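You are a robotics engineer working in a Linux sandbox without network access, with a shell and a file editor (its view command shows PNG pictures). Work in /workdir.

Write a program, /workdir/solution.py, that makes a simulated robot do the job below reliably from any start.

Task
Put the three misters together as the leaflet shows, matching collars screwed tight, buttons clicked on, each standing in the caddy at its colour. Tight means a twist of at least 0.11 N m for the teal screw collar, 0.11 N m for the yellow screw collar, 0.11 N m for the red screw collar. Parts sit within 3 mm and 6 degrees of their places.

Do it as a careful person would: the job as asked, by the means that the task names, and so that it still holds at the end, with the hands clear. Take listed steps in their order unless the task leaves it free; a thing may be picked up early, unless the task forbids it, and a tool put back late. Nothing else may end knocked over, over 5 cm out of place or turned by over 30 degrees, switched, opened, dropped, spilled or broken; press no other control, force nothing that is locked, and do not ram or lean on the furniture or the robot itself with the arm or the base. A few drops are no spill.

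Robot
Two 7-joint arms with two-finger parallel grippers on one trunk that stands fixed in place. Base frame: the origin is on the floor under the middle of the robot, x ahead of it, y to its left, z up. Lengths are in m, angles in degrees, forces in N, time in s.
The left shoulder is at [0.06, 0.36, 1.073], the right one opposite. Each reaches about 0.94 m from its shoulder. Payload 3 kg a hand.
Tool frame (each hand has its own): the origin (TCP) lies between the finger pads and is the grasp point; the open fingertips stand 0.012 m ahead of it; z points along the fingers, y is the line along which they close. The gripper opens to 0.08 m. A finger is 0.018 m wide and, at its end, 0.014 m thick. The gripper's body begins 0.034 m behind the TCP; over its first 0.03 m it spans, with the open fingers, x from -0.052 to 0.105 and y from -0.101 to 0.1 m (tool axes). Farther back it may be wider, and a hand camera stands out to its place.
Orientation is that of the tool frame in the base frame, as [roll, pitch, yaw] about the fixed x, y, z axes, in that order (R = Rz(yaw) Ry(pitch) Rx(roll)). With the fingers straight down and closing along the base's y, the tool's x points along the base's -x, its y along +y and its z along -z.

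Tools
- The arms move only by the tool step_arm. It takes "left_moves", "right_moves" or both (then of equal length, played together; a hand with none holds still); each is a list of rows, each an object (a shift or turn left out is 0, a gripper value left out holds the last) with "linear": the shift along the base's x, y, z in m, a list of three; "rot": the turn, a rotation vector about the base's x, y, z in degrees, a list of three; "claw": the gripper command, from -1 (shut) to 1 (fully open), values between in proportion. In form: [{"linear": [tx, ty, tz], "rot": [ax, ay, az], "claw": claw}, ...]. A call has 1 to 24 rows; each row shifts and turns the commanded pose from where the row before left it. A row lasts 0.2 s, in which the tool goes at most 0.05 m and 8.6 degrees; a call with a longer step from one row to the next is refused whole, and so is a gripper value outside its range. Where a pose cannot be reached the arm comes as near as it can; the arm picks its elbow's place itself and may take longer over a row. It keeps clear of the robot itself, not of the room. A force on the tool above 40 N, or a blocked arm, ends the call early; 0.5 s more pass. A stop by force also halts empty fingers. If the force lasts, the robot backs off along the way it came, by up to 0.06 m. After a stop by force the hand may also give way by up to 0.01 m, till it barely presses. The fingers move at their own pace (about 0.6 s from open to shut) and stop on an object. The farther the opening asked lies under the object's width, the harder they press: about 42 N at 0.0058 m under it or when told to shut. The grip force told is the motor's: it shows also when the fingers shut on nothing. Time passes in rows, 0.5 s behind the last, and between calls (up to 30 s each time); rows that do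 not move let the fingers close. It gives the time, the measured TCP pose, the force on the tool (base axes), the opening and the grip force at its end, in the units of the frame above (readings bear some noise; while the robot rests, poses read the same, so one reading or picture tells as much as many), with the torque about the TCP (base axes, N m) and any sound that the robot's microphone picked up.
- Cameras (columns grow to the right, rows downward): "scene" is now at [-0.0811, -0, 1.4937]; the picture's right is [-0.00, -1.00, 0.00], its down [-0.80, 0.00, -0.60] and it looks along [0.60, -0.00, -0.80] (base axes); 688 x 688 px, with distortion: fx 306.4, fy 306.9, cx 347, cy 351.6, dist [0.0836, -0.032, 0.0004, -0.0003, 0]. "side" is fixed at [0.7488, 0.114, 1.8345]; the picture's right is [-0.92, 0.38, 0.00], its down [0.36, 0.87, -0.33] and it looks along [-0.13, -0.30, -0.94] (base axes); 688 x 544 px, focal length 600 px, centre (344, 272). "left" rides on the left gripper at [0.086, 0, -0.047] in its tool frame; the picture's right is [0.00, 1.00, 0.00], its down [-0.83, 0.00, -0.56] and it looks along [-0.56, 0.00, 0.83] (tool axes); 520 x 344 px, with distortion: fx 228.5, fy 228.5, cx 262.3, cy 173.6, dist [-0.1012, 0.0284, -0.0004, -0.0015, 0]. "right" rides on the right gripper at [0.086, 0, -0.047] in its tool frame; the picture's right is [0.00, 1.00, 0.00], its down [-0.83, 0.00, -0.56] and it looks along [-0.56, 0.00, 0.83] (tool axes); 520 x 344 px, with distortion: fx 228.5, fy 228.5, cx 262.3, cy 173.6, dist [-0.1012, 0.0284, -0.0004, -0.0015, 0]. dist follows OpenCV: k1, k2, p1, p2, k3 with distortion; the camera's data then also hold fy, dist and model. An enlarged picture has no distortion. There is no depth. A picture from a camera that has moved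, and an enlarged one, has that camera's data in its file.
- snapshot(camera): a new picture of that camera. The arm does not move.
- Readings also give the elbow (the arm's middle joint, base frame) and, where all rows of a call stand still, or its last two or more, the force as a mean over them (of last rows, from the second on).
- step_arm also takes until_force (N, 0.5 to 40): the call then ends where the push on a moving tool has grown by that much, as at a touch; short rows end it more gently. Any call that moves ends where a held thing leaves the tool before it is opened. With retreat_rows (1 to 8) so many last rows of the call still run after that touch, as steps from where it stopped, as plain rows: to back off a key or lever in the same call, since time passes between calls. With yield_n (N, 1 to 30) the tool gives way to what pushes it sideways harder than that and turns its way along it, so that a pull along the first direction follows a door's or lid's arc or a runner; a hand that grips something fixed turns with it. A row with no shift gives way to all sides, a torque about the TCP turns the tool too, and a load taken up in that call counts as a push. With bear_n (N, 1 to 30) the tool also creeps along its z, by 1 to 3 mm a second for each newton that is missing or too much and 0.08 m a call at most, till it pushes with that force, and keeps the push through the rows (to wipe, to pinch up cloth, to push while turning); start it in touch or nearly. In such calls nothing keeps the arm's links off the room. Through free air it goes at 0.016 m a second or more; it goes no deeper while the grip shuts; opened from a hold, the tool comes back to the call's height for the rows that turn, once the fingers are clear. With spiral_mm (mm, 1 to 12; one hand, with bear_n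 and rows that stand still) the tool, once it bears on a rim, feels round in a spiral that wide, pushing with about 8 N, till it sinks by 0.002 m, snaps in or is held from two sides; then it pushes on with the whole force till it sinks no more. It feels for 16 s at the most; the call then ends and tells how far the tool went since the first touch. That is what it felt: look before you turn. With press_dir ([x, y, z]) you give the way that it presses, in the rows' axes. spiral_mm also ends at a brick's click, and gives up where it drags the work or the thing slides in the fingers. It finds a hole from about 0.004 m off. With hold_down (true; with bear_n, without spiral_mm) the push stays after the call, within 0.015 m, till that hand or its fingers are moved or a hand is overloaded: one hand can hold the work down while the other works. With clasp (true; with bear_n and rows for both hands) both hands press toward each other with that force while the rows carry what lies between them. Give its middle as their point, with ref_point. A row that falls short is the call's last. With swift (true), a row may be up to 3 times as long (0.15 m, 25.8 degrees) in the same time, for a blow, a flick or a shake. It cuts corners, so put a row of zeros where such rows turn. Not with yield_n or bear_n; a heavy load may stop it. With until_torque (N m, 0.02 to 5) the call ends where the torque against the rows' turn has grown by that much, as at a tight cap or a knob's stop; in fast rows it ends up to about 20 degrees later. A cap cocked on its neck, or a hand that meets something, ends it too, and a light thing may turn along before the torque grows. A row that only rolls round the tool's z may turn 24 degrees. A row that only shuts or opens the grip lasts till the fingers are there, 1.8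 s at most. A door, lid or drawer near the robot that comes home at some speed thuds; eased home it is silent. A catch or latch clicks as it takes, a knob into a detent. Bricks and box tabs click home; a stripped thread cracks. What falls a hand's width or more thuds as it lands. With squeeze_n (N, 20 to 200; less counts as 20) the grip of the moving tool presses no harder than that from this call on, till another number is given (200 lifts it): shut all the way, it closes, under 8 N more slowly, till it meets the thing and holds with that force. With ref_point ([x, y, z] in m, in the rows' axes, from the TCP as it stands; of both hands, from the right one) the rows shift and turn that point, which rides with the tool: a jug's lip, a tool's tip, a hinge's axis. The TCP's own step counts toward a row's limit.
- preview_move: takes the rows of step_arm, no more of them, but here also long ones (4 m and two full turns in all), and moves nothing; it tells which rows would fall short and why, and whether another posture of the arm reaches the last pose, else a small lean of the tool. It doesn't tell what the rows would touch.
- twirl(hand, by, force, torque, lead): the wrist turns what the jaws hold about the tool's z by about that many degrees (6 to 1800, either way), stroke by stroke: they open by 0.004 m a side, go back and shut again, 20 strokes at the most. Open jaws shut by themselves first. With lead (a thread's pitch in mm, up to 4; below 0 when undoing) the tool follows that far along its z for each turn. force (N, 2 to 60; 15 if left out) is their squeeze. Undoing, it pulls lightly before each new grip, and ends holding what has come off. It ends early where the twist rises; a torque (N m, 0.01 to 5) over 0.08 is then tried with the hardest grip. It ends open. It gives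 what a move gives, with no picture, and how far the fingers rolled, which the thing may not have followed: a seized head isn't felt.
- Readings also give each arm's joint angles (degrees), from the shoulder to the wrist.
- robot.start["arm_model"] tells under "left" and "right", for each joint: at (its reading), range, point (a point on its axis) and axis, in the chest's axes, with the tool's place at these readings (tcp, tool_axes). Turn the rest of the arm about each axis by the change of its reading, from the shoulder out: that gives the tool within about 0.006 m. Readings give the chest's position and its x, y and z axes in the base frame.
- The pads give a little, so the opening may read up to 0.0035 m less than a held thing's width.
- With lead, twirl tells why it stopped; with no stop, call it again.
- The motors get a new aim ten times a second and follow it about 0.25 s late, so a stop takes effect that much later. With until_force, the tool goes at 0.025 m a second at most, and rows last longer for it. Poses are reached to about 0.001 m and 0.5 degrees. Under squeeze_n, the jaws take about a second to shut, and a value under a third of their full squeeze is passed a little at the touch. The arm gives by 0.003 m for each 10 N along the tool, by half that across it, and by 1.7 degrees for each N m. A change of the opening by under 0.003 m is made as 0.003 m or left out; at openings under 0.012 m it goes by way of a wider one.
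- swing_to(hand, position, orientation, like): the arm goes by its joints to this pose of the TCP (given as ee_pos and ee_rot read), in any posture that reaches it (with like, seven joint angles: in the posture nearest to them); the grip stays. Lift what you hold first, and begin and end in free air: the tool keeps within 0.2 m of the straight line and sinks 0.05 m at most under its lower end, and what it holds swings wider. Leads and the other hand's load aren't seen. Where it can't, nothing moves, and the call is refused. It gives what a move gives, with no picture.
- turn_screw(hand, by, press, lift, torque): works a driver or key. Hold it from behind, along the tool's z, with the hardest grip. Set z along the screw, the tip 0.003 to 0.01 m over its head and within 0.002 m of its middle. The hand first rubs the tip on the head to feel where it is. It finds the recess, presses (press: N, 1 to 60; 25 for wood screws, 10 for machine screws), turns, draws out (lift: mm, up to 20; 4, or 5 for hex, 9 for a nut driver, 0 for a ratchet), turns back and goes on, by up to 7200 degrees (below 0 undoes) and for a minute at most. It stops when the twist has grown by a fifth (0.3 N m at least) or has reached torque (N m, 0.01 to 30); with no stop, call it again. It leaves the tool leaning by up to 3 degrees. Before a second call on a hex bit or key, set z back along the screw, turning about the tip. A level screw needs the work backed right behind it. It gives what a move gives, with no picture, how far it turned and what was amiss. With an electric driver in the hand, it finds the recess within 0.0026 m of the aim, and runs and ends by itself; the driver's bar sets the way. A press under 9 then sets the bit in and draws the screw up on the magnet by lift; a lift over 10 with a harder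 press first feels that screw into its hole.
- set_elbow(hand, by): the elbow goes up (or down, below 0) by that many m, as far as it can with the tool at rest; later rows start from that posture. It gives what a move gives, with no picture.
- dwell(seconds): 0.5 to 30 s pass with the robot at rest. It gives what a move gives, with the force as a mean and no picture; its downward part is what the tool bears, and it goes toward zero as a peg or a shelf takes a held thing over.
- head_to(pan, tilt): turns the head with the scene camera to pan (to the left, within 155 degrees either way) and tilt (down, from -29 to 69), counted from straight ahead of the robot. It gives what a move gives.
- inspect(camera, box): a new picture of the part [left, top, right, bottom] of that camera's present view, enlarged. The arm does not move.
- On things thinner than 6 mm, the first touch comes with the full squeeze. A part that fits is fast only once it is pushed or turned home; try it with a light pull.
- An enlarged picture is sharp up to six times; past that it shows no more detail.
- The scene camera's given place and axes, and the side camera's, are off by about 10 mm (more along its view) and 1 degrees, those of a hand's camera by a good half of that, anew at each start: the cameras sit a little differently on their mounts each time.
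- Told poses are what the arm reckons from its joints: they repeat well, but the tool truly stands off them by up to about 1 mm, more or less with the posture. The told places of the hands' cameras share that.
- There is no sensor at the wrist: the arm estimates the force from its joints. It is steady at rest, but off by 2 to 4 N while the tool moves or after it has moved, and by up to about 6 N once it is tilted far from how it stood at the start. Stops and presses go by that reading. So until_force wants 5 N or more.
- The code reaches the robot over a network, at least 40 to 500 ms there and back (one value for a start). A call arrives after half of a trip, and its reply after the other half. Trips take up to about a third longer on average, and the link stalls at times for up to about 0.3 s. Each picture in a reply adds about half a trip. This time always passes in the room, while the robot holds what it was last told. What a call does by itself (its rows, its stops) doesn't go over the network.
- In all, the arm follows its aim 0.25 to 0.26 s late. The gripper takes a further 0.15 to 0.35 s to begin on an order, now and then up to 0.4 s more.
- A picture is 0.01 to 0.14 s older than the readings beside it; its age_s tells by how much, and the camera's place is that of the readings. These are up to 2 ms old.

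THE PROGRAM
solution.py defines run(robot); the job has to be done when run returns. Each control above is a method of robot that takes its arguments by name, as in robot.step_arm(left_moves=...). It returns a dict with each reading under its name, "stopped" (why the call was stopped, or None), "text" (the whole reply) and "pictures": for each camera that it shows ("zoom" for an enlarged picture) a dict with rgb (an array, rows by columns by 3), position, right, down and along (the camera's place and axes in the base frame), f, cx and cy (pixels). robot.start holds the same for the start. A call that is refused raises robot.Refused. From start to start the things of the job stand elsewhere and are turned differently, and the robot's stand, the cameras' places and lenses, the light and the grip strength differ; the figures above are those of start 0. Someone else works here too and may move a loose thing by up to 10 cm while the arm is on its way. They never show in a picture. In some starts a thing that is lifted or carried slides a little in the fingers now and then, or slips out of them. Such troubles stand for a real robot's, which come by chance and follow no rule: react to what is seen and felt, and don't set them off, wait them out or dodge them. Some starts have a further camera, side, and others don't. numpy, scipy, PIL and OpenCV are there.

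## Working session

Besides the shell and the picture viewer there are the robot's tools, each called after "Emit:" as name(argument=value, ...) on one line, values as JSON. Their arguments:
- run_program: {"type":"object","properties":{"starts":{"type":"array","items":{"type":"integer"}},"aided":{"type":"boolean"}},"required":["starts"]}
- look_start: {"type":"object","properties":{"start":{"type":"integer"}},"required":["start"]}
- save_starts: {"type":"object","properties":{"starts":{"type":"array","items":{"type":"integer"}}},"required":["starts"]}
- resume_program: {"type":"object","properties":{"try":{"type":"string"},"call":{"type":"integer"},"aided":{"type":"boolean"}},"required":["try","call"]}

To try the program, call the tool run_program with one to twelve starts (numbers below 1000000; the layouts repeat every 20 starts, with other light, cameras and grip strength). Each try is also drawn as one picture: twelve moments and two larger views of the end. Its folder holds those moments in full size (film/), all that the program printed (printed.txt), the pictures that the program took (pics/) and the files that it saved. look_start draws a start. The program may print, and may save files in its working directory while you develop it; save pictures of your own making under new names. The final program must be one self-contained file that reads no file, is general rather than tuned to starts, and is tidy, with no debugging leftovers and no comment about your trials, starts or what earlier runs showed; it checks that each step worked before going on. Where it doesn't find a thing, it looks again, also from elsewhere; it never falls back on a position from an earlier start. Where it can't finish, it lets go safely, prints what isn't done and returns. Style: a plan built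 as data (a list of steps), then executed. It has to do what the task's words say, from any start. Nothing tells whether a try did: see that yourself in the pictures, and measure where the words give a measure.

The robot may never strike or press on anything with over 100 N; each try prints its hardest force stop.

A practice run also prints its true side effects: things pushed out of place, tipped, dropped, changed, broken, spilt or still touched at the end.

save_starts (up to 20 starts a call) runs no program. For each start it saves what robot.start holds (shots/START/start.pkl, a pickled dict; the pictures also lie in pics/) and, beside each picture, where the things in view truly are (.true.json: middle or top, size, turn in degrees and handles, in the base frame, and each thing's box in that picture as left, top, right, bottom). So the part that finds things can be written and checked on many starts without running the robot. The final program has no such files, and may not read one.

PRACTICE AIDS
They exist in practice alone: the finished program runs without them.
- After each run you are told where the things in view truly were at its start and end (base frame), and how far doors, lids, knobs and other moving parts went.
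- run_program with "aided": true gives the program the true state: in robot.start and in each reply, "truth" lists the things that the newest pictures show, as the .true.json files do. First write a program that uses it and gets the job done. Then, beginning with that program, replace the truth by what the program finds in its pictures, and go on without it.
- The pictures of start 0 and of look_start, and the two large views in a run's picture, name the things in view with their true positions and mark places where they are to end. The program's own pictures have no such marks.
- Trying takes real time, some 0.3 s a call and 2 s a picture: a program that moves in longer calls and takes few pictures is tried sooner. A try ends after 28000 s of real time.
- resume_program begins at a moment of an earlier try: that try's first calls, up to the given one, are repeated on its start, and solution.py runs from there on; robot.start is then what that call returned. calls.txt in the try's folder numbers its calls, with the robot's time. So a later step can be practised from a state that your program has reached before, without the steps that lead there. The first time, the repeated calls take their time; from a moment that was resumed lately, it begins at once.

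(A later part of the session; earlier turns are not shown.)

```bash
cd /workdir && cat src/d_find.py src/e_room.py src/e_search.py
```

```text
# ---------------------------------------------------------------------------- finding things

class Chart:
    """Several pictures laid onto level planes over the table, to vote for where things are."""
    CELL = 2.5 * MM

    def __init__(self, views, area=AREA):
        self.views = views
        self.xs, self.ys = (np.arange(*span, self.CELL) for span in area)
        self.grid = np.stack(np.meshgrid(self.xs, self.ys, [0.0], indexing="ij"), -1)[:, :, 0]
        self.classes = [view.classes() for view in views]
        self.planes = {}

    def plane(self, height):
        if height not in self.planes:
            points = self.grid + (TABLE + height) * UP
            self.planes[height] = []
            for view in self.views:
                pixels = view.project(points).astype(np.float32)
                steep = unit(view.eye - points)[..., 2].astype(np.float32)
                self.planes[height].append((pixels, sample(view.open, pixels) * ramp(steep, 0.35, 0.7)))
        return self.planes[height]

    def layer(self, name, height):
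        """How much each cell looks like that surface at that height over the table."""
        plane = self.plane(height)
        votes = sum(sample(c[name], pixels) * weight for c, (pixels, weight) in zip(self.classes, plane))
        return votes / (sum(weight for _, weight in plane) + 0.05)

    def patch(self, size, heading=0.0):
        """Coordinates along and across heading of a square patch of cells."""
        span = np.arange(-round(size / self.CELL), round(size / self.CELL) + 1) * self.CELL
        x, y = np.meshgrid(span, span, indexing="ij")
        c, s, _ = level(heading)
        return x * c + y * s, y * c - x * s

    def mean(self, layer, inside):
        kernel = inside.astype(np.float32)
        return cv2.filter2D(layer, -1, kernel / kernel.sum(), borderType=cv2.BORDER_CONSTANT)

    def ring(self, layer, inner, outer):
        radius = np.hypot(*self.patch(outer))
        return self.mean(layer, (radius >= inner) & (radius <= outer))

    def peaks(self, score, count, gap=0.02):
        score, found = score.copy(), []
        for _ in range(count):
            i, j = np.unravel_index(score.argmax(), score.shape)
            found.append((float(score[i, j]), at_height(self.grid[i, j], TABLE)))
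            score[np.linalg.norm(self.grid - self.grid[i, j], axis=2) < gap] = -9
        return found

    def value(self, layer, point):
        cell = (np.array(point[:2]) - (self.xs[0], self.ys[0])) / self.CELL
        return float(sample(layer, [cell[::-1]])[0])

    def caddy(self):
        """The likeliest caddy: its score, its middle hole and its heading."""
        wood, best = self.layer("wood", CADDY_SIZE[2]), []
        for heading in range(0, 360, 6):
            u, v = self.patch(0.125, heading)
            rim = np.maximum(np.abs(u) - CADDY_SIZE[0] / 2, np.abs(v + HOLE_BACK) - CADDY_SIZE[1] / 2)
            hole = np.min([np.hypot(u - k * HOLE_PITCH, v) for k in (-1, 0, 1)], 0)
            score = (self.mean(wood, (rim < -4 * MM) & (hole > HOLE_RADIUS + 3 * MM))
                     - self.mean(wood, hole < HOLE_RADIUS - 4 * MM)
                     - 0.5 * self.mean(wood, (rim > 6 * MM) & (rim < 20 * MM)))
            best.append((*self.peaks(score, 1)[0], heading))
        return max(best, key=lambda b: b[0])

    def stand(self):
        """The likeliest drying stand: its score, its middle and its heading."""
        wood, best = self.layer("wood", STAND_SIZE[2]), []
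        for heading in range(0, 180, 3):
            u, v = self.patch(0.1, heading)
            rim = np.maximum(np.abs(u) - STAND_SIZE[0] / 2, np.abs(v) - STAND_TOP_WIDTH / 2)
            hole = np.min([np.hypot(u - k * PUMP_PITCH, v) for k in (-1, 0, 1)], 0)
            score = (self.mean(wood, (rim < -2 * MM) & (hole > 13 * MM))
                     - 0.5 * self.mean(wood, hole < 7 * MM)
                     - 0.5 * self.mean(wood, (rim > 2 * MM) & (rim < 12 * MM)))
            best.append((*self.peaks(score, 1)[0], heading))
        return max(best, key=lambda b: b[0])

    def pail(self):
        """The likeliest water pail: its score and its middle."""
        pale = self.layer("pale", PAIL_HEIGHT)
        score = (self.ring(self.layer("blue", 0.0), 0, 0.65 * PAIL_RADIUS) - self.ring(pale, 0, PAIL_RADIUS - 0.005)
                 + 0.5 * self.ring(pale, PAIL_RADIUS + 0.005, PAIL_RADIUS + 0.025))
        return self.peaks(score, 1)[0]

    def likeness(self, kind, colour):
        """For each cell, how much it looks as if such a part stood there."""
        if kind == "bottle":
            layers = [(self.layer(colour, h), r * MM) for h, r in ((0.005, 20), (0.04, 20), (0.07, 20), (0.095, 11))]
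            cores = [self.ring(layer, 0, r - 3 * MM) for layer, r in layers]
            rims = [self.ring(layer, r + 3 * MM, r + 12 * MM) for layer, r in layers]
            return 0.5 * (np.min(cores, 0) + np.mean(cores, 0)) - np.mean(rims, 0)
        if kind == "collar":
            paint = self.layer(colour, 0.012)
            return (self.ring(paint, 7 * MM, 13 * MM) - self.ring(paint, 20 * MM, 27 * MM)
                    - 0.5 * self.ring(self.layer(colour, 0.06), 0, 10 * MM))
        dark = self.layer("dark", 0.008)
        return (self.ring(dark, 0, 6 * MM) - self.ring(dark, 13 * MM, 19 * MM)
                - 0.5 * (1 - self.ring(self.layer("pale", 0.0), 14 * MM, 22 * MM)))

    def dabs(self, middle, heading):
        """The heading that has the paint dabs in front, and their colours from left to right."""
        paint = {c: self.ring(self.layer(c, CADDY_SIZE[2]), 0, 8 * MM) for c in COLOURS}

        def fit(choice):
            along, back = level(choice[0]), level(choice[0] + 90)
            return sum(self.value(paint[c], middle + k * HOLE_PITCH * along - DAB_FRONT * back)
                       for k, c in zip((-1, 0, 1), choice[1]))
        return max(itertools.product((heading, heading + 180), itertools.permutations(COLOURS)), key=fit)


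@dataclass
class Caddy:
    middle: np.ndarray
    heading: float
    colours: tuple

    def hole(self, colour):
        shift = (self.colours.index(colour) - 1) * HOLE_PITCH * level(self.heading)
        return at_height(self.middle + shift, CADDY_FLOOR)

    @property
    def numbers(self):
        return np.r_[self.middle[:2], self.heading]

    @property
    def points(self):
        origin, axes = self.pose(self.numbers)
        return origin + self.outline(None, None)[0] @ axes.T

    def place(self, numbers):
        self.middle, self.heading = at_height(numbers, TABLE), float(numbers[2])

    @staticmethod
    def pose(numbers):
        return at_height(numbers, TABLE + CADDY_SIZE[2]), turn([0, 0, numbers[2]])

    @staticmethod
    def outline(view, numbers):
        """The rims of the holes and the border of the top."""
        ring = circle(HOLE_RADIUS, 0, 36)
        points = [ring + (k * HOLE_PITCH, 0, 0) for k in (-1, 0, 1)]
        tangents = [unit(np.cross(UP, ring))] * 3
        half = np.array([CADDY_SIZE[0], CADDY_SIZE[1], 0]) / 2
        corners = half * [(-1, -1, 0), (1, -1, 0), (1, 1, 0), (-1, 1, 0)] - (0, HOLE_BACK, 0)
        for a, b in zip(corners, np.roll(corners, -1, 0)):
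            points.append(np.linspace(a, b, int(np.linalg.norm(b - a) / 0.008))[1:-1])
            tangents.append(np.tile(unit(b - a), (len(points[-1]), 1)))
        return np.vstack(points), np.vstack(tangents)


def measure_white(views):
    """The colour of the bare table in these pictures."""
    grid = np.stack(np.meshgrid(*(np.arange(*span, 0.01) for span in AREA), [TABLE]), -1)[:, :, 0]
    found = []
    for view in views:
        pixels = view.project(grid)
        found.append(sample(view.smooth, pixels)[sample(view.open, pixels) > 0.9])
    rgb = np.vstack(found)
    rgb = rgb[np.ptp(rgb, axis=1) < 0.3 * rgb.max(1)]
    return np.median(rgb[rgb.mean(1) > 0.75 * np.percentile(rgb.mean(1), 85)], 0)


def calibrate(views, caddy, reach):
    """Correct one camera's place so that all its pictures agree on the caddy."""
    camera = views[0].camera
    spread = [0.01, 0.01, 5] + [0.005] * 3 + [0.7] * 3
    x, share = align(views, Caddy.outline, Caddy.pose, np.r_[caddy.numbers, camera.correction],
                     spread, reach, correction=lambda x: x[3:])
    camera.correction = x[3:]
    caddy.place(x[:3])
    return share


# ---------------------------------------------------------------------------- obstacles

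def feature_cloud(views):
    """Points over the table on which pairs of pictures agree."""
    sift, matcher = cv2.SIFT_create(contrastThreshold=0.02), cv2.BFMatcher()
    features = []
    for view in views:
        grey = cv2.cvtColor(view.rgb, cv2.COLOR_RGB2GRAY)
        keys, marks = sift.detectAndCompute(grey, (view.open > 0.5).astype(np.uint8))
        if len(keys) > 2:
            features.append((view.eye, view.rays(np.array([k.pt for k in keys]) - 0.25), marks))
    cloud = [np.zeros((0, 3))]
    for (eye_a, rays_a, marks_a), (eye_b, rays_b, marks_b) in itertools.combinations(features, 2):
        pairs = [(best.queryIdx, best.trainIdx) for best, second in matcher.knnMatch(marks_a, marks_b, 2)
                 if best.distance < 0.85 * second.distance]
        if not pairs:
            continue
        a, b = rays_a[[i for i, _ in pairs]], rays_b[[j for _, j in pairs]]
        cosine, base = (a * b).sum(1), eye_b - eye_a
        sine2 = np.maximum(1 - cosine ** 2, 1e-9)
        reach_a = (a @ base - cosine * (b @ base)) / sine2
        reach_b = (cosine * (a @ base) - b @ base) / sine2
        on_a, on_b = eye_a + reach_a[:, None] * a, eye_b + reach_b[:, None] * b
        good = ((np.linalg.norm(on_a - on_b, axis=1) < 1.5 * MM) & (sine2 > 0.02)
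                & (np.minimum(reach_a, reach_b) > 0.1) & (on_a[:, 2] > TABLE + 0.02))
        cloud.append((on_a + on_b)[good] / 2)
    return np.vstack(cloud)


def find_leaflet(cloud, caddy):
    """The middle of the leaning card's lower edge and its heading, from the print on its face."""
    width, _, height = LEAFLET_SIZE
    cloud = cloud[cloud[:, 2] < TABLE + height]
    best = (LEAFLET_VOTES, None, None, None)
    for heading in np.arange(-180, 0, 1.0):
        edge = cloud @ level(heading + 90) - (cloud[:, 2] - TABLE) * LEAFLET_LEAN
        on_face = np.abs(edge[:, None] - edge) < 0.005
        votes = on_face.sum(1)
        if len(votes) and votes.max() > best[0]:
            chosen = on_face[votes.argmax()]
            best = (votes.max(), heading, edge[chosen].mean(), cloud[chosen] @ level(heading))
    _, heading, edge, along = best
    if heading is None:
        return None
    along = along[(np.abs(along[:, None] - along) < 0.015).sum(1) >= 5]
    if len(along) == 0:
        return None
    half = width / 2 - LEAFLET_BORDER
    beyond = np.median(along) > caddy @ level(heading)
    middle = np.percentile(along, 1) + half if beyond else np.percentile(along, 99) - half
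    return at_height(middle * level(heading) + edge * level(heading + 90), TABLE), heading


@dataclass(frozen=True)
class Block:
    """An obstacle between two heights: a rectangle of these half sizes, grown by radius."""
    middle: np.ndarray
    top: float
    radius: float = 0.0
    half: tuple = (0.0, 0.0)
    heading: float = 0.0
    bottom: float = 0.0

    def beside(self, points):
        c, s, _ = level(self.heading)
        x, y = points[..., 0] - self.middle[0], points[..., 1] - self.middle[1]
        u, v = np.abs(x * c + y * s) - self.half[0], np.abs(y * c - x * s) - self.half[1]
        return np.hypot(np.maximum(u, 0), np.maximum(v, 0)) - self.radius

    def gap(self, points, slack):
        """The room at these points. Heights are well known, so room above counts threefold."""
        aside = np.maximum(self.beside(points), self.bottom - points[..., 2])
        return np.maximum(aside - slack, 3 * (points[..., 2] - self.top - slack))


def leaflet_blocks(edge, heading):
    """The easel: its foot, its leaning board in slices, and the struts behind the board."""
    width, depth, height = LEAFLET_SIZE

    def piece(front, back, low, high, inset=0.0):
        return Block(edge + (front + back) / 2 * level(heading + 90), TABLE + high, 0.002,
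                     (width / 2 - inset, (back - front) / 2), heading, TABLE + low)

    blocks = [piece(0, depth, 0, 2 * MM)]
    for low, high in itertools.pairwise(np.linspace(0, height, 13)):
        blocks.append(piece(low * LEAFLET_LEAN, high * LEAFLET_LEAN, low - 0.012, high))
    for low, high in itertools.pairwise(np.linspace(0, 0.8 * height, 5)):
        blocks.append(piece(high * LEAFLET_LEAN, depth - 0.3 * low, 0, high, inset=0.05))
    return blocks


def least_gap(points, slack, blocks):
    """The least room along the last axis of points."""
    gaps = 3 * (points[..., 2] - TABLE - slack)
    low, high = points.reshape(-1, 3).min(0), points.reshape(-1, 3).max(0)
    for block in blocks:
        if block.beside((low + high) / 2) < apart(low, high) / 2 + 0.1 and block.top > low[2] - 0.03:
            gaps = np.minimum(gaps, block.gap(points, slack))
    return gaps.min(-1)


def in_sight(eye, points, blocks):
    """Which of these points no block hides from the eye."""
    way = np.arange(4, 130, 6)[:, None] * MM * unit(eye - points)[:, None]
    return least_gap(points[:, None] + way, 0.0, blocks) > 0


def hand_points(opening):
    """Points on the hand in its tool frame, and the slack that each is to have."""
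    def slab(x0, x1, y, z):
        return [(a, b, z) for a in np.linspace(x0, x1, int((x1 - x0) / 0.018) + 2)
                for b in np.linspace(-y, y, int(2 * y / 0.018) + 2)]

    fingers = [(x, side * (opening / 2 + y), z)
               for z, half, outer in ((0.0123, 0.009, 0.014), (0.0, 0.009, 0.018),
                                      (-0.012, 0.010, 0.022), (-0.023, 0.011, 0.027))
               for x in (-half, 0, half) for y in (0, outer) for side in (-1, 1)]
    body = [p for z, x in ((-0.034, 0.021), (-0.055, 0.025), (-0.075, 0.028), (-0.095, 0.031))
            for p in slab(-x, x, 0.101, z)]
    body += slab(-0.052, -0.03, 0.017, -0.044) + slab(-0.052, 0.084, 0.017, -0.07)
    body += [(x, y, z) for x, z in ((0.075, -0.052), (0.091, -0.041), (0.105, -0.061)) for y in (-0.013, 0.013)]
    body += [p for r, z in ((0.045, -0.104), (0.06, -0.14), (0.06, -0.19)) for p in circle(r, z, 14)]
    return np.array(fingers + body), np.r_[np.zeros(len(fingers)), np.full(len(body), 5 * MM)]


# ---------------------------------------------------------------------------- things that have fallen

def hunt(views, shape, surface, near, chance):
    """Likely poses of a part that may lie or lean anywhere about near, as (score, middle, axes).

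    The pictures vote for the cells of a box over the table. Many random poses are nudged
    till their insides are full of votes and their surroundings empty.
    """
    chart, cell = Chart(views, [(a - 0.3, a + 0.3) for a in near[:2]]), np.array([Chart.CELL, Chart.CELL, 5 * MM])
    votes = []
    for height in np.arange(0, 0.15, cell[2]):
        votes.append(chart.layer(surface, height) * ramp(sum(weight for _, weight in chart.plane(height)), 1, 3))
        chart.planes.clear()
    votes, corner = np.stack(votes, -1), at_height(chart.grid[0, 0], TABLE)
    inside = np.vstack([circle(0.6 * r, z, 6) for r, z in shape.slices()]) - shape.middle
    outside = np.vstack([circle(r + 6 * MM, z, 6) for r, z in shape.slices()]) - shape.middle
    ends = [circle(0.4 * shape.radius, side * (shape.length / 2 + 6 * MM), 6) for side in (-1, 1)]

    def score(middles, axes):
        core, shell = (middles[:, None] + p @ axes.transpose(0, 2, 1) for p in (inside, np.vstack([outside, *ends])))
        full, empty = (ndimage.map_coordinates(votes, ((p - corner) / cell).T, order=1, mode="nearest").mean(0)
                       for p in (core, shell))
        return (full - empty - 20 * np.maximum(TABLE - core[..., 2].min(1), 0)
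                - 0.7 * np.maximum(np.hypot(*(middles - near)[:, :2].T) - 0.1, 0))

    size = int(4 * shape.radius / chart.CELL) + 5
    odds = np.maximum(votes - ndimage.uniform_filter(votes, (size, size, 1)), 0).astype(float) ** 4 + 1e-9
    odds *= np.exp(-np.linalg.norm(chart.grid[..., :2] - near[:2], axis=2) / 0.1)[..., None]
    cells = np.unravel_index(chance.choice(odds.size, 8000, p=odds.ravel() / odds.sum()), odds.shape)
    middles = corner + cell * np.transpose(cells)
    axes = Rotation.from_quat(chance.normal(size=(len(middles), 4))).as_matrix()
    scores = score(middles, axes)
    for spread in np.geomspace(1, 0.1, 36):
        keep = np.argsort(-scores)[:int(0.93 * len(scores))]
        middles, axes, scores = middles[keep], axes[keep], scores[keep]
        turned = turn(chance.normal(0, 20 * spread, middles.shape)) @ axes
        turned[chance.random(len(keep)) < 0.1] *= (1, -1, -1)
        shifted = middles + spread * (chance.normal(0, 8 * MM, middles.shape)
                                      + chance.normal(0, 0.2 * shape.length, (len(keep), 1)) * axes[:, :, 2])
        new = score(shifted, turned)
        better = new > scores
        middles[better], axes[better], scores[better] = shifted[better], turned[better], new[better]
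    found = []
    for i in np.argsort(-scores):
        if all(np.linalg.norm(middles[i] - middle) > 0.022 for _, middle, _ in found):
            found.append((scores[i], middles[i], axes[i]))
    return found


def fit_fallen(views, shape, surface, middle, axes, blocks):
    """The pose of a part that lies anyhow about this guess, as (share, foot, axis)."""
    def refine(middle, axes, reach):
        def pose(x):
            turned = axes @ turn([*x[3:], 0])
            return x[:3] - turned @ shape.middle, turned

        def outline(view, x):
            foot, turned = pose(x)
            points, tangents = shape.outline(view, foot, turned)
            clear = in_sight(view.eye, foot + points @ turned.T, blocks)
            shown.append(clear.mean())
            return points[clear], tangents[clear]

        shown = []
        x, share = align(views, outline, pose, (*middle, 0, 0), (reach, reach, reach, 20, 20), reach)
        foot, turned = pose(x)
        sunk = TABLE - (foot + shape.rings() @ turned.T)[..., 2].min()
        return share * ramp(np.mean(shown[-len(views):]), 0.0, 0.3) * ramp(sunk, 0.02, 0.004), x[:3], turned

    def merit(fit):
        """An underside shows one more rim, so it wins a tie."""
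        return fit[0] - 0.04 * fit[2][2, 2]

    ways = range(0, 180, 45) if shape.length < 0.03 else [bearing(axes[:, 2])]
    starts = [axes, np.eye(3), *(turn([0, 0, way]) @ turn([0, 90, 0]) for way in ways)]
    fits = [refine(middle, start * flip, 0.011) for start in starts for flip in (1, (1, -1, -1))]
    for count, reach in ((6, 0.006), (3, 0.003)):
        fits = [refine(*fit[1:], reach) for fit in sorted(fits, key=merit)[-count:]]
    share, middle, axes = max(fits, key=merit)
    foot = middle - axes @ shape.middle
    if surface != "white":
        paint = np.percentile([paint_share(view, shape, foot, axes, surface) for view in views], 70)
        share *= ramp(paint, 0.1, 0.5)
    return share, foot, axes[:, 2]
```

```bash
cd /workdir && cat src/f_arm.py
```

```text
# ---------------------------------------------------------------------------- the arms

class Link:
    """The robot's controls, its latest readings and what it has heard."""

    def __init__(self, robot):
        self.robot, self.state, self.heard = robot, robot.start, ""

    def call(self, control, **arguments):
        try:
            reply = getattr(self.robot, control)(**arguments)
        except self.robot.Refused as refusal:
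            raise Trouble(f"{control} was refused: {refusal}") from refusal
        if "left_ee_pos" in reply:
            self.state = reply
        self.heard += str(reply.get("heard") or "")
        return reply


class Arm:
    def __init__(self, link, side):
        self.link, self.side = link, side
        self.sign = 1 if side == "left" else -1
        self.shoulder = np.array([0.06, 0.36 * self.sign, 1.073])
        self.rest = Pose(np.array([0.35, 0.50 * self.sign, 1.22]), 0.0)
        self.heading, self.camera, self.hold = 0.0, None, None

    def reading(self, name):
        return np.array(self.link.state[f"{self.side}_{name}"], float)

    @property
    def tcp(self):
        return self.reading("ee_pos")

    @property
    def axes(self):
        return Rotation.from_euler("xyz", self.reading("ee_rot"), degrees=True).as_matrix()

    @property
    def opening(self):
        return float(self.reading("opening"))

    @property
    def pose(self):
        axes = self.axes
        heading = self.heading + wrap(bearing(axes[:, 1]) - 90 - self.heading)
        return Pose(self.tcp, heading, np.degrees(np.arctan2(axes[:, 2] @ level(heading), -axes[2, 2])))

    def headings(self, point):
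        """The headings that the last joint allows over this point, in clockwise order."""
        return np.sort(bearing(point - self.shoulder) + self.sign * np.arange(-195, 106, 10))[::-1]

    def wrists(self, tcps, axes):
        """Where the wrist is for these places and axes of the tool."""
        along = axes[:, :, 2]
        span = tcps - 0.207 * along - self.shoulder
        return self.shoulder + span - 0.088 * unit(span - (span * along).sum(1, keepdims=True) * along)

    def stretch(self, tcps, axes):
        return np.linalg.norm(self.wrists(tcps, axes) - self.shoulder, axis=1)

    def step(self, rows, **options):
        """Play any number of rows, up to the first stop."""
        for first in range(0, len(rows), 20):
            part = rows[first:first + 20]
            reply = self.link.call("step_arm", **{f"{self.side}_moves": part}, **options)
            planned = self.heading + sum(row.get("rot", (0, 0, 0))[2] for row in part)
            self.heading = (self.heading + planned) / 2 if reply.get("stopped") else planned
            self.heading = self.pose.heading
            if reply.get("stopped"):
                break
        return reply

    def raise_elbow(self):
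        """Left to itself, the elbow wanders to one side till a joint is at its end."""
        if abs(self.reading("joint angles")[2]) > 15:
            self.link.call("set_elbow", hand=self.side, by=0.3)

    def move(self, goal, stride=0.04):
        """Go straight to goal through free air."""
        for _ in range(4):
            tcp, axes, rows = self.tcp, self.axes, []
            if np.linalg.norm(tcp - goal.tcp) < 2.5 * MM and np.linalg.norm(turn_between(axes, goal.axes)) < 1.2:
                return
            for pose in self.pose.towards(goal, stride, 7.5):
                rows.append({"linear": (pose.tcp - tcp).tolist(), "rot": turn_between(axes, pose.axes).tolist()})
                tcp, axes = pose.tcp, pose.axes
            stopped = self.step(rows).get("stopped")
            if stopped:
                raise Trouble(f"the {self.side} arm was stopped: {stopped}")
        raise Trouble(f"the {self.side} arm does not reach {np.round(goal.tcp, 3)}")

    def settle(self, goal, point=(0.0, 0.0, 0.0)):
        """Go to goal so exactly that this point of the tool is right, seen from above."""
        self.move(goal, 0.015)
        for _ in range(4):
            error = goal.tcp + goal.axes @ point - self.tcp - self.axes @ point
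            if np.hypot(*error[:2]) < 0.3 * MM:
                return
            self.step([{"linear": error.tolist()}])

    def touch(self, z):
        """Sink to height z, or until something is felt twice at one height. True if it was."""
        felt = np.inf
        for _ in range(12):
            depth = self.tcp[2] - z
            if depth < 0.8 * MM:
                return False
            count = int(depth / (2 * MM if depth < 0.025 else 5 * MM)) + 1
            if self.step([{"linear": [0, 0, -depth / count]}] * count, until_force=5.5).get("stopped"):
                if felt - self.tcp[2] < 1.0 * MM:
                    break
                felt = self.tcp[2]
        return True

    def bear(self, force, rows):
        return self.step(rows, bear_n=force, press_dir=[0, 0, -1])

    def roll(self, angle, centre):
        """Rows that turn the hand about the upright through centre."""
        lever = at_height(self.tcp - centre, 0.0)
        if np.linalg.norm(lever) < 0.5 * MM and abs(self.pose.tilt) < 0.8:
            count = int(abs(angle) / 18) + 1
            return [{"rot": [0, 0, angle / count]}] * count
        count = int(abs(angle) / 8) + 1
        places = [turn([0, 0, angle * k / count]) @ lever for k in range(count + 1)]
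        return [{"linear": shift.tolist(), "rot": [0, 0, angle / count]} for shift in np.diff(places, axis=0)]

    def open(self, width):
        if abs(self.opening - width) > 2 * MM:
            self.step([{"claw": min(width / 0.04 - 1, 1.0)}])

    def shut(self, width):
        """Grip, and make sure that something of this width is held."""
        self.step([{"claw": -1.0}])
        if not self.grips(width):
            raise Trouble(f"the {self.side} hand shut to {self.opening / MM:.1f} mm")

    def grips(self, width):
        """Whether the fingers are on something of this width, or with None on anything."""
        return self.opening > 0.6 * MM if width is None else -3.5 * MM < self.opening - width < 1.5 * MM

    def look(self, points=None, margin=0.008):
        """A picture at rest: the whole view, or enlarged around these points."""
        self.link.call("dwell", seconds=0.5)
        if points is None:
            picture = self.link.call("snapshot", camera=self.side)["pictures"][self.side]
            self.camera = self.camera or Camera(picture, self.tcp, self.axes)
        else:
            points = points.reshape(-1, 3)
            whole = View(self.camera.picture, self.camera, self.tcp, self.axes, self.opening)
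            pixels, size = whole.project(points), np.array(whole.open.shape[::-1])
            extent = np.ptp(pixels, axis=0) + 2 * margin * whole.scale(points.mean(0))
            extent = size * np.clip((extent / size).max(), 1 / 5, 1)
            corner = np.clip((pixels.min(0) + pixels.max(0) - extent) / 2, 0, size - extent)
            box = [int(n) for n in (*corner, *(corner + extent))]
            picture = self.link.call("inspect", camera=self.side, box=box)["pictures"]["zoom"]
        return View(picture, self.camera, self.tcp, self.axes, self.opening)
```

```bash
cd /workdir && cat src/g_bench.py
```

```text
# ---------------------------------------------------------------------------- what is on the table

@dataclass(frozen=True)
class Kind:
    """A kind of part. Over, near and seat are heights of its foot on the way to its place."""
    name: str
    shape: Shape        # as it shows where it waits
    whole: Shape        # as it shows in the hand
    width: float        # where it is gripped
    tips: float         # the height of the fingertips over its foot
    rise: float         # the lift that takes it clear of where it waits
    over: float         # clear above its place
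    near: float         # just before it can touch
    seat: float         # where it comes to rest
    play: float         # a touch further than this from the seat is something else

    @property
    def opening(self):
        return self.width + 0.011

    def grip(self, foot, heading, tilt):
        return Pose(foot + (self.tips + finger_drop(tilt)) * UP, heading, tilt)

    def other_grips(self):
        """This kind as it is when taken at other places along it, straight across or askew, with that skew."""
        radii, heights = np.array(self.whole.profile).T * MM
        for z in np.linspace(heights[0] + 0.008, heights[-1] - 0.008, int(self.whole.length / 0.028) + 1):
            stout = 2 * np.interp(z + np.arange(-16, 18) * MM, heights, radii).max()
            for skew in SKEWS:
                c, s, _ = np.abs(level(skew))
                width = np.clip((stout + 0.018 * s) / c, 0.008, np.hypot(stout, self.whole.length))
                yield replace(self, width=width, tips=z - 0.009), skew


def finger_drop(tilt):
    """How far the fingertips reach below the TCP."""
    return 0.0123 * np.cos(np.radians(tilt)) + 0.0088 * abs(np.sin(np.radians(tilt)))


BOTTLES = Kind("bottle", BOTTLE, BOTTLE, 0.022, 0.0867, 0.03, TABLE + 0.052, TABLE + 0.038, CADDY_FLOOR, 0.007)
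PUMPS = Kind("pump", PUMP, WHOLE_PUMP, 0.012, 0.0037, 0.105, TABLE + 0.214, TABLE + 0.142, TABLE + 0.107, 0.007)
COLLARS = Kind("collar", COLLAR, COLLAR, 0.029, 0.003, 0.03, TABLE + 0.150, TABLE + 0.121, TABLE + 0.100, 0.0035)
BUTTONS = Kind("button", BUTTON, BUTTON, 0.016, 0.003, 0.03, TABLE + 0.152, TABLE + 0.137, TABLE + 0.124, 0.0035)
MISTERS = Kind("body", SHOULDERS, MISTER, 0.029, 0.090, 0.044, TABLE + 0.052, TABLE + 0.038, CADDY_FLOOR, 0.007)
COLLAR_HOME = TABLE + 0.095


@dataclass(eq=False)
class Part:
    """One part of the mister of this colour. Its foot is None while it is not known.

    A part that is astray may have fallen. Once the collar is screwed down, the bottle
    stands for all three as the mister's body.
    """
    kind: Kind
    colour: str
    foot: np.ndarray = None
    axis: np.ndarray = field(default_factory=UP.copy)
    fitted: bool = False
    astray: bool = False
    last_seen: np.ndarray = None

    @property
    def surface(self):
        return {"pump": "white", "button": "dark"}.get(self.kind.name, self.colour)

    @property
    def width(self):
        """What the fingers should find; a fallen part may be taken anywhere."""
        return None if self.astray else self.kind.width

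    @property
    def lean(self):
        return np.degrees(np.arccos(np.clip(self.axis[2], -1, 1)))

    @property
    def points(self):
        axes = turn(self.lean * level(bearing(self.axis) + 90))
        shape = self.kind.whole if self.lean else self.kind.shape
        return self.foot + shape.rings().reshape(-1, 3) @ axes.T

    @property
    def blocks(self):
        if self.lean:
            spots = [(self.foot + z * self.axis, r) for r, z in self.kind.whole.slices()]
            return [Block(spot, spot[2] + r, r) for spot, r in spots]
        profile = self.kind.shape.profile
        return [Block(self.foot, self.foot[2] + max(z for r, z in profile if r >= radius) * MM, radius * MM)
                for radius in {r for r, _ in profile}]

    def lose(self, place):
        self.foot, self.axis, self.fitted, self.astray, self.last_seen = None, UP, False, True, place

    def __str__(self):
        return f"the {self.colour} mister's {self.kind.name}"


@dataclass
class Hold:
    """How a hand holds a part: the foot's offset from the TCP at the tilt that keeps it upright."""
    part: Part
    offset: np.ndarray
    tilt: float

    @property
    def kind(self):
        return self.part.kind

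    def pose(self, foot, heading):
        return Pose(foot - turn([0, 0, heading]) @ self.offset, heading, self.tilt)

    def over(self, place, heading, tilt):
        """The pose that brings the part's lowest point to the height of this place, and its middle above it."""
        load = self.points @ attitude(heading, tilt).T
        return Pose(place - at_height((load.max(0) + load.min(0)) / 2, load[:, 2].min()), heading, tilt)

    @property
    def point(self):
        """The foot in the tool frame."""
        return attitude(0, self.tilt).T @ self.offset

    @property
    def points(self):
        """Points all over the part, in the tool frame."""
        return (self.offset + self.kind.whole.rings().reshape(-1, 3)) @ attitude(0, self.tilt)

    def refit(self, view):
        """Measure in a picture how the part sits in the fingers, in which it may have slid."""
        def pose(x):
            axes = view.axes @ (turn([x[4], 0, 0]) @ attitude(0, x[3])).T
            return view.tcp + axes @ x[:3], axes

        best = (-1.0, None, 0.0)
        for slide in np.array([(0, 0, 0), (0, 0, -4), (-4, 0, -2), (4, 0, -2), (0, 0, -8)]) * MM:
            x, share = align([view], lambda v, x: self.kind.whole.outline(v, *pose(x)), pose,
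                             (*self.offset + slide, self.tilt, 0), (2 * MM, 0.4 * MM, 2 * MM, 2.0, 0.4), 0.004)
            merit = share - 0.04 * slide.any()
            if merit > best[0]:
                best = (merit, x, share)
            if share > 0.9:
                break
        _, x, share = best
        if share > FAIR_FIT:
            self.offset, self.tilt = attitude(0, x[3]) @ view.axes.T @ (pose(x)[0] - view.tcp), x[3]
        return share


class Bench:
    """Where everything was last seen."""

    def __init__(self):
        self.caddy = self.stand = self.leaflet = self.pail = None
        self.parts = {(kind, colour): Part(kind, colour)
                      for kind in (BOTTLES, PUMPS, COLLARS, BUTTONS) for colour in COLOURS}
        self.bare, self.elbow_room = np.zeros((0, 3)), np.zeros(0)
        self.kept_clear = []

    def part(self, kind, colour):
        return self.parts[BOTTLES if kind is MISTERS else kind, colour]

    @property
    def known(self):
        return [part for part in self.parts.values() if part.foot is not None]

    def loose(self, *kinds):
        return [part for part in self.known if part.kind in kinds and not (part.fitted or part.astray)]

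    def mister(self, colour):
        return [part for part in self.known if part.fitted and part.colour == colour]

    def around(self, point):
        """The parts that are fitted on the upright through this point."""
        return [part for part in self.known if part.fitted and apart(part.foot, point) < 0.012]

    def join(self, colour):
        self.part(BOTTLES, colour).kind = MISTERS
        self.part(PUMPS, colour).foot = self.part(COLLARS, colour).foot = None

    def axis(self, colour):
        """A point on the axis of that mister."""
        bottle = self.part(BOTTLES, colour)
        return bottle.foot if bottle in self.mister(colour) else self.caddy.hole(colour)

    def slot(self, colour):
        """Where that mister's pump hangs in the stand."""
        middle, heading = self.stand
        return at_height(middle + (COLOURS.index(colour) - 1) * PUMP_PITCH * level(heading), TABLE + STAND_SIZE[2])

    def fixtures(self):
        blocks = leaflet_blocks(*self.leaflet) if self.leaflet else []
        if self.pail:
            blocks.append(self.pail)
        if self.caddy:
            blocks.append(Block(self.caddy.middle - HOLE_BACK * level(self.caddy.heading + 90),
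                                TABLE + CADDY_SIZE[2], 0.0, np.array(CADDY_SIZE[:2]) / 2, self.caddy.heading))
        if self.stand:
            middle, heading = self.stand
            blocks += [Block(middle, TABLE + height, 0.002, (STAND_SIZE[0] / 2, width / 2), heading)
                       for width, height in ((STAND_SIZE[1], 0.012), (STAND_TOP_WIDTH, STAND_SIZE[2]))]
        return blocks

    def blocks(self, skip=()):
        return self.fixtures() + [block for part in self.known if part not in skip for block in part.blocks]

    def filled(self):
        """Where the bottles and the pumps will be in the end."""
        return {part: at_height(self.caddy.hole(part.colour), part.kind.seat) for part in self.loose(BOTTLES, PUMPS)}

    @contextmanager
    def supposing(self, feet):
        """For planning ahead: these parts count as being at these places, or as gone."""
        real = {part: part.foot for part in feet}
        for part, foot in feet.items():
            part.foot = foot
        try:
            yield
        finally:
            for part, foot in real.items():
                part.foot = foot

    @staticmethod
    def hide(view, parts):
        for part in parts:
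            view.cover(part.points)

    def hide_in_front(self, view, point, skip):
        """Mark the parts that stand between the camera and this point."""
        self.hide(view, [part for part in self.known if part not in skip and apart(part.foot, point) > 0.015
                         and apart(part.foot, view.eye) < apart(point, view.eye)])

    def find_caddy(self, views):
        chart = Chart(views)
        score, middle, heading = chart.caddy()
        if score < 0.35:
            raise Trouble("the caddy is not to be seen")
        if self.caddy is None:
            self.caddy = Caddy(middle, *chart.dabs(middle, heading))
        elif apart(middle, self.caddy.middle) > 0.008 or abs(wrap(2 * (heading - self.caddy.heading))) > 12:
            self.move_caddy([*middle[:2], self.caddy.heading + wrap(2 * (heading - self.caddy.heading)) / 2])

    def move_caddy(self, numbers):
        holes = {colour: self.caddy.hole(colour) for colour in COLOURS}
        self.caddy.place(numbers)
        for colour in COLOURS:
            for part in self.mister(colour):
                part.foot = part.foot + self.caddy.hole(colour) - holes[colour]

    def find_stand(self, chart):
        score, middle, heading = chart.stand()
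        if score < 0.35:
            raise Trouble("the drying stand is not to be seen")
        if self.stand:
            heading = self.stand[1] + wrap(2 * (heading - self.stand[1])) / 2
        self.stand = middle, heading
        for pump in self.waiting(PUMPS):
            pump.foot = self.slot(pump.colour)

    def find_tall_things(self, views):
        chart, self.leaflet = Chart(views), None
        self.find_stand(chart)
        self.find_loose(chart, BOTTLES)
        cloud = feature_cloud(views)
        unknown = np.min([block.beside(cloud) for block in self.blocks()], 0) > 0.012
        self.leaflet = find_leaflet(cloud[unknown], self.caddy.middle)

    def waiting(self, *kinds):
        """The parts of these kinds that should be standing about, whether seen or not."""
        return [part for part in self.parts.values() if part.kind in kinds and not (part.fitted or part.astray)]

    def find_loose(self, chart, kind):
        """Give each waiting part of this kind the likeliest place that is not taken."""
        for part in self.waiting(kind):
            part.foot = None
        for part in self.waiting(kind):
            score = chart.likeness(kind.name, part.colour)
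            score -= np.maximum(np.linalg.norm(chart.grid[..., :2] - self.caddy.middle[:2], axis=2) - 0.36, 0) * 3
            for block in self.blocks():
                score[block.beside(chart.grid) < 0.6 * kind.shape.radius] = -1
            if part.last_seen is not None:
                score[Block(part.last_seen, 0).beside(chart.grid) < 0.012] *= 1.6
            best, place = chart.peaks(score, 1)[0]
            if best > 0.2:
                part.foot = part.last_seen = place

    def read(self, views):
        """Bring everything up to date from the pictures of a survey."""
        self.find_caddy(views)
        score, middle = Chart(views, PAIL_AREA).pail()
        if score > 0.45:
            self.pail = Block(middle, TABLE + PAIL_HEIGHT + 0.005, PAIL_RADIUS + 0.008)
        chart = Chart(views)
        self.find_stand(chart)
        for part in self.waiting(COLLARS, BUTTONS):
            part.foot = None
        self.find_loose(chart, BOTTLES)
        views = [view.copy() for view in views]
        for view in views:
            self.hide(view, [part for part in self.known if part.kind in (BOTTLES, MISTERS)])
        chart = Chart(views)
        self.find_loose(chart, COLLARS)
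        self.find_loose(chart, BUTTONS)
        self.find_bare(chart)

    def guesses(self, views, part, chance):
        """Where a part that is astray may be, the likeliest first: (middle, axes) pairs."""
        views, shape = [view.copy() for view in views], part.kind.whole
        for view in views:
            self.hide(view, self.known)
        near = self.caddy.middle if part.last_seen is None else part.last_seen
        found = hunt(views, shape, part.surface, near, chance)[:4]
        homes = [self.slot(part.colour)] * (part.kind is PUMPS) + [at_height(self.axis(part.colour), part.kind.seat)]
        found += [(0.4, foot + shape.middle, np.eye(3)) for foot in homes]
        return [guess[1:] for guess in sorted(found, key=lambda guess: -guess[0])]

    def find_bare(self, chart):
        """The bare places on the table, and how far each is from tall things that are not the job's."""
        strange = chart.ring(chart.layer("pale", 0.08), 0, 0.015) < 0.12
        for block in self.blocks():
            strange &= block.beside(chart.grid) > 0.03
        distance = cv2.distanceTransform((~strange).astype(np.uint8), cv2.DIST_L2, 5) * chart.CELL
        bare = chart.ring(chart.layer("pale", 0.0), 0, 0.04)[::6, ::6] > 0.85
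        self.bare, self.elbow_room = chart.grid[::6, ::6][bare] + TABLE * UP, distance[::6, ::6][bare]

    def free_spot(self, arm, part):
        """A bare place on the table, well away from other things and easy to reach."""
        if len(self.bare) == 0:
            raise Trouble("no bare place on the table is known")
        with self.supposing(self.filled()):
            later = self.blocks([part])
        room = np.min([block.beside(self.bare) - 0.4 * min(block.top - TABLE, 0.1)
                       for block in self.blocks([part]) + later + self.kept_clear], 0)
        far = np.max([np.linalg.norm(self.bare - at_height(self.caddy.middle, TABLE), axis=1) - 0.2,
                      np.linalg.norm(self.bare - at_height(arm.shoulder, TABLE), axis=1) - 0.68], 0)
        room = np.minimum(room, self.elbow_room - 0.11)
        return self.bare[(np.minimum(room, 0.05) - 0.3 * np.maximum(far, 0)).argmax()]
```

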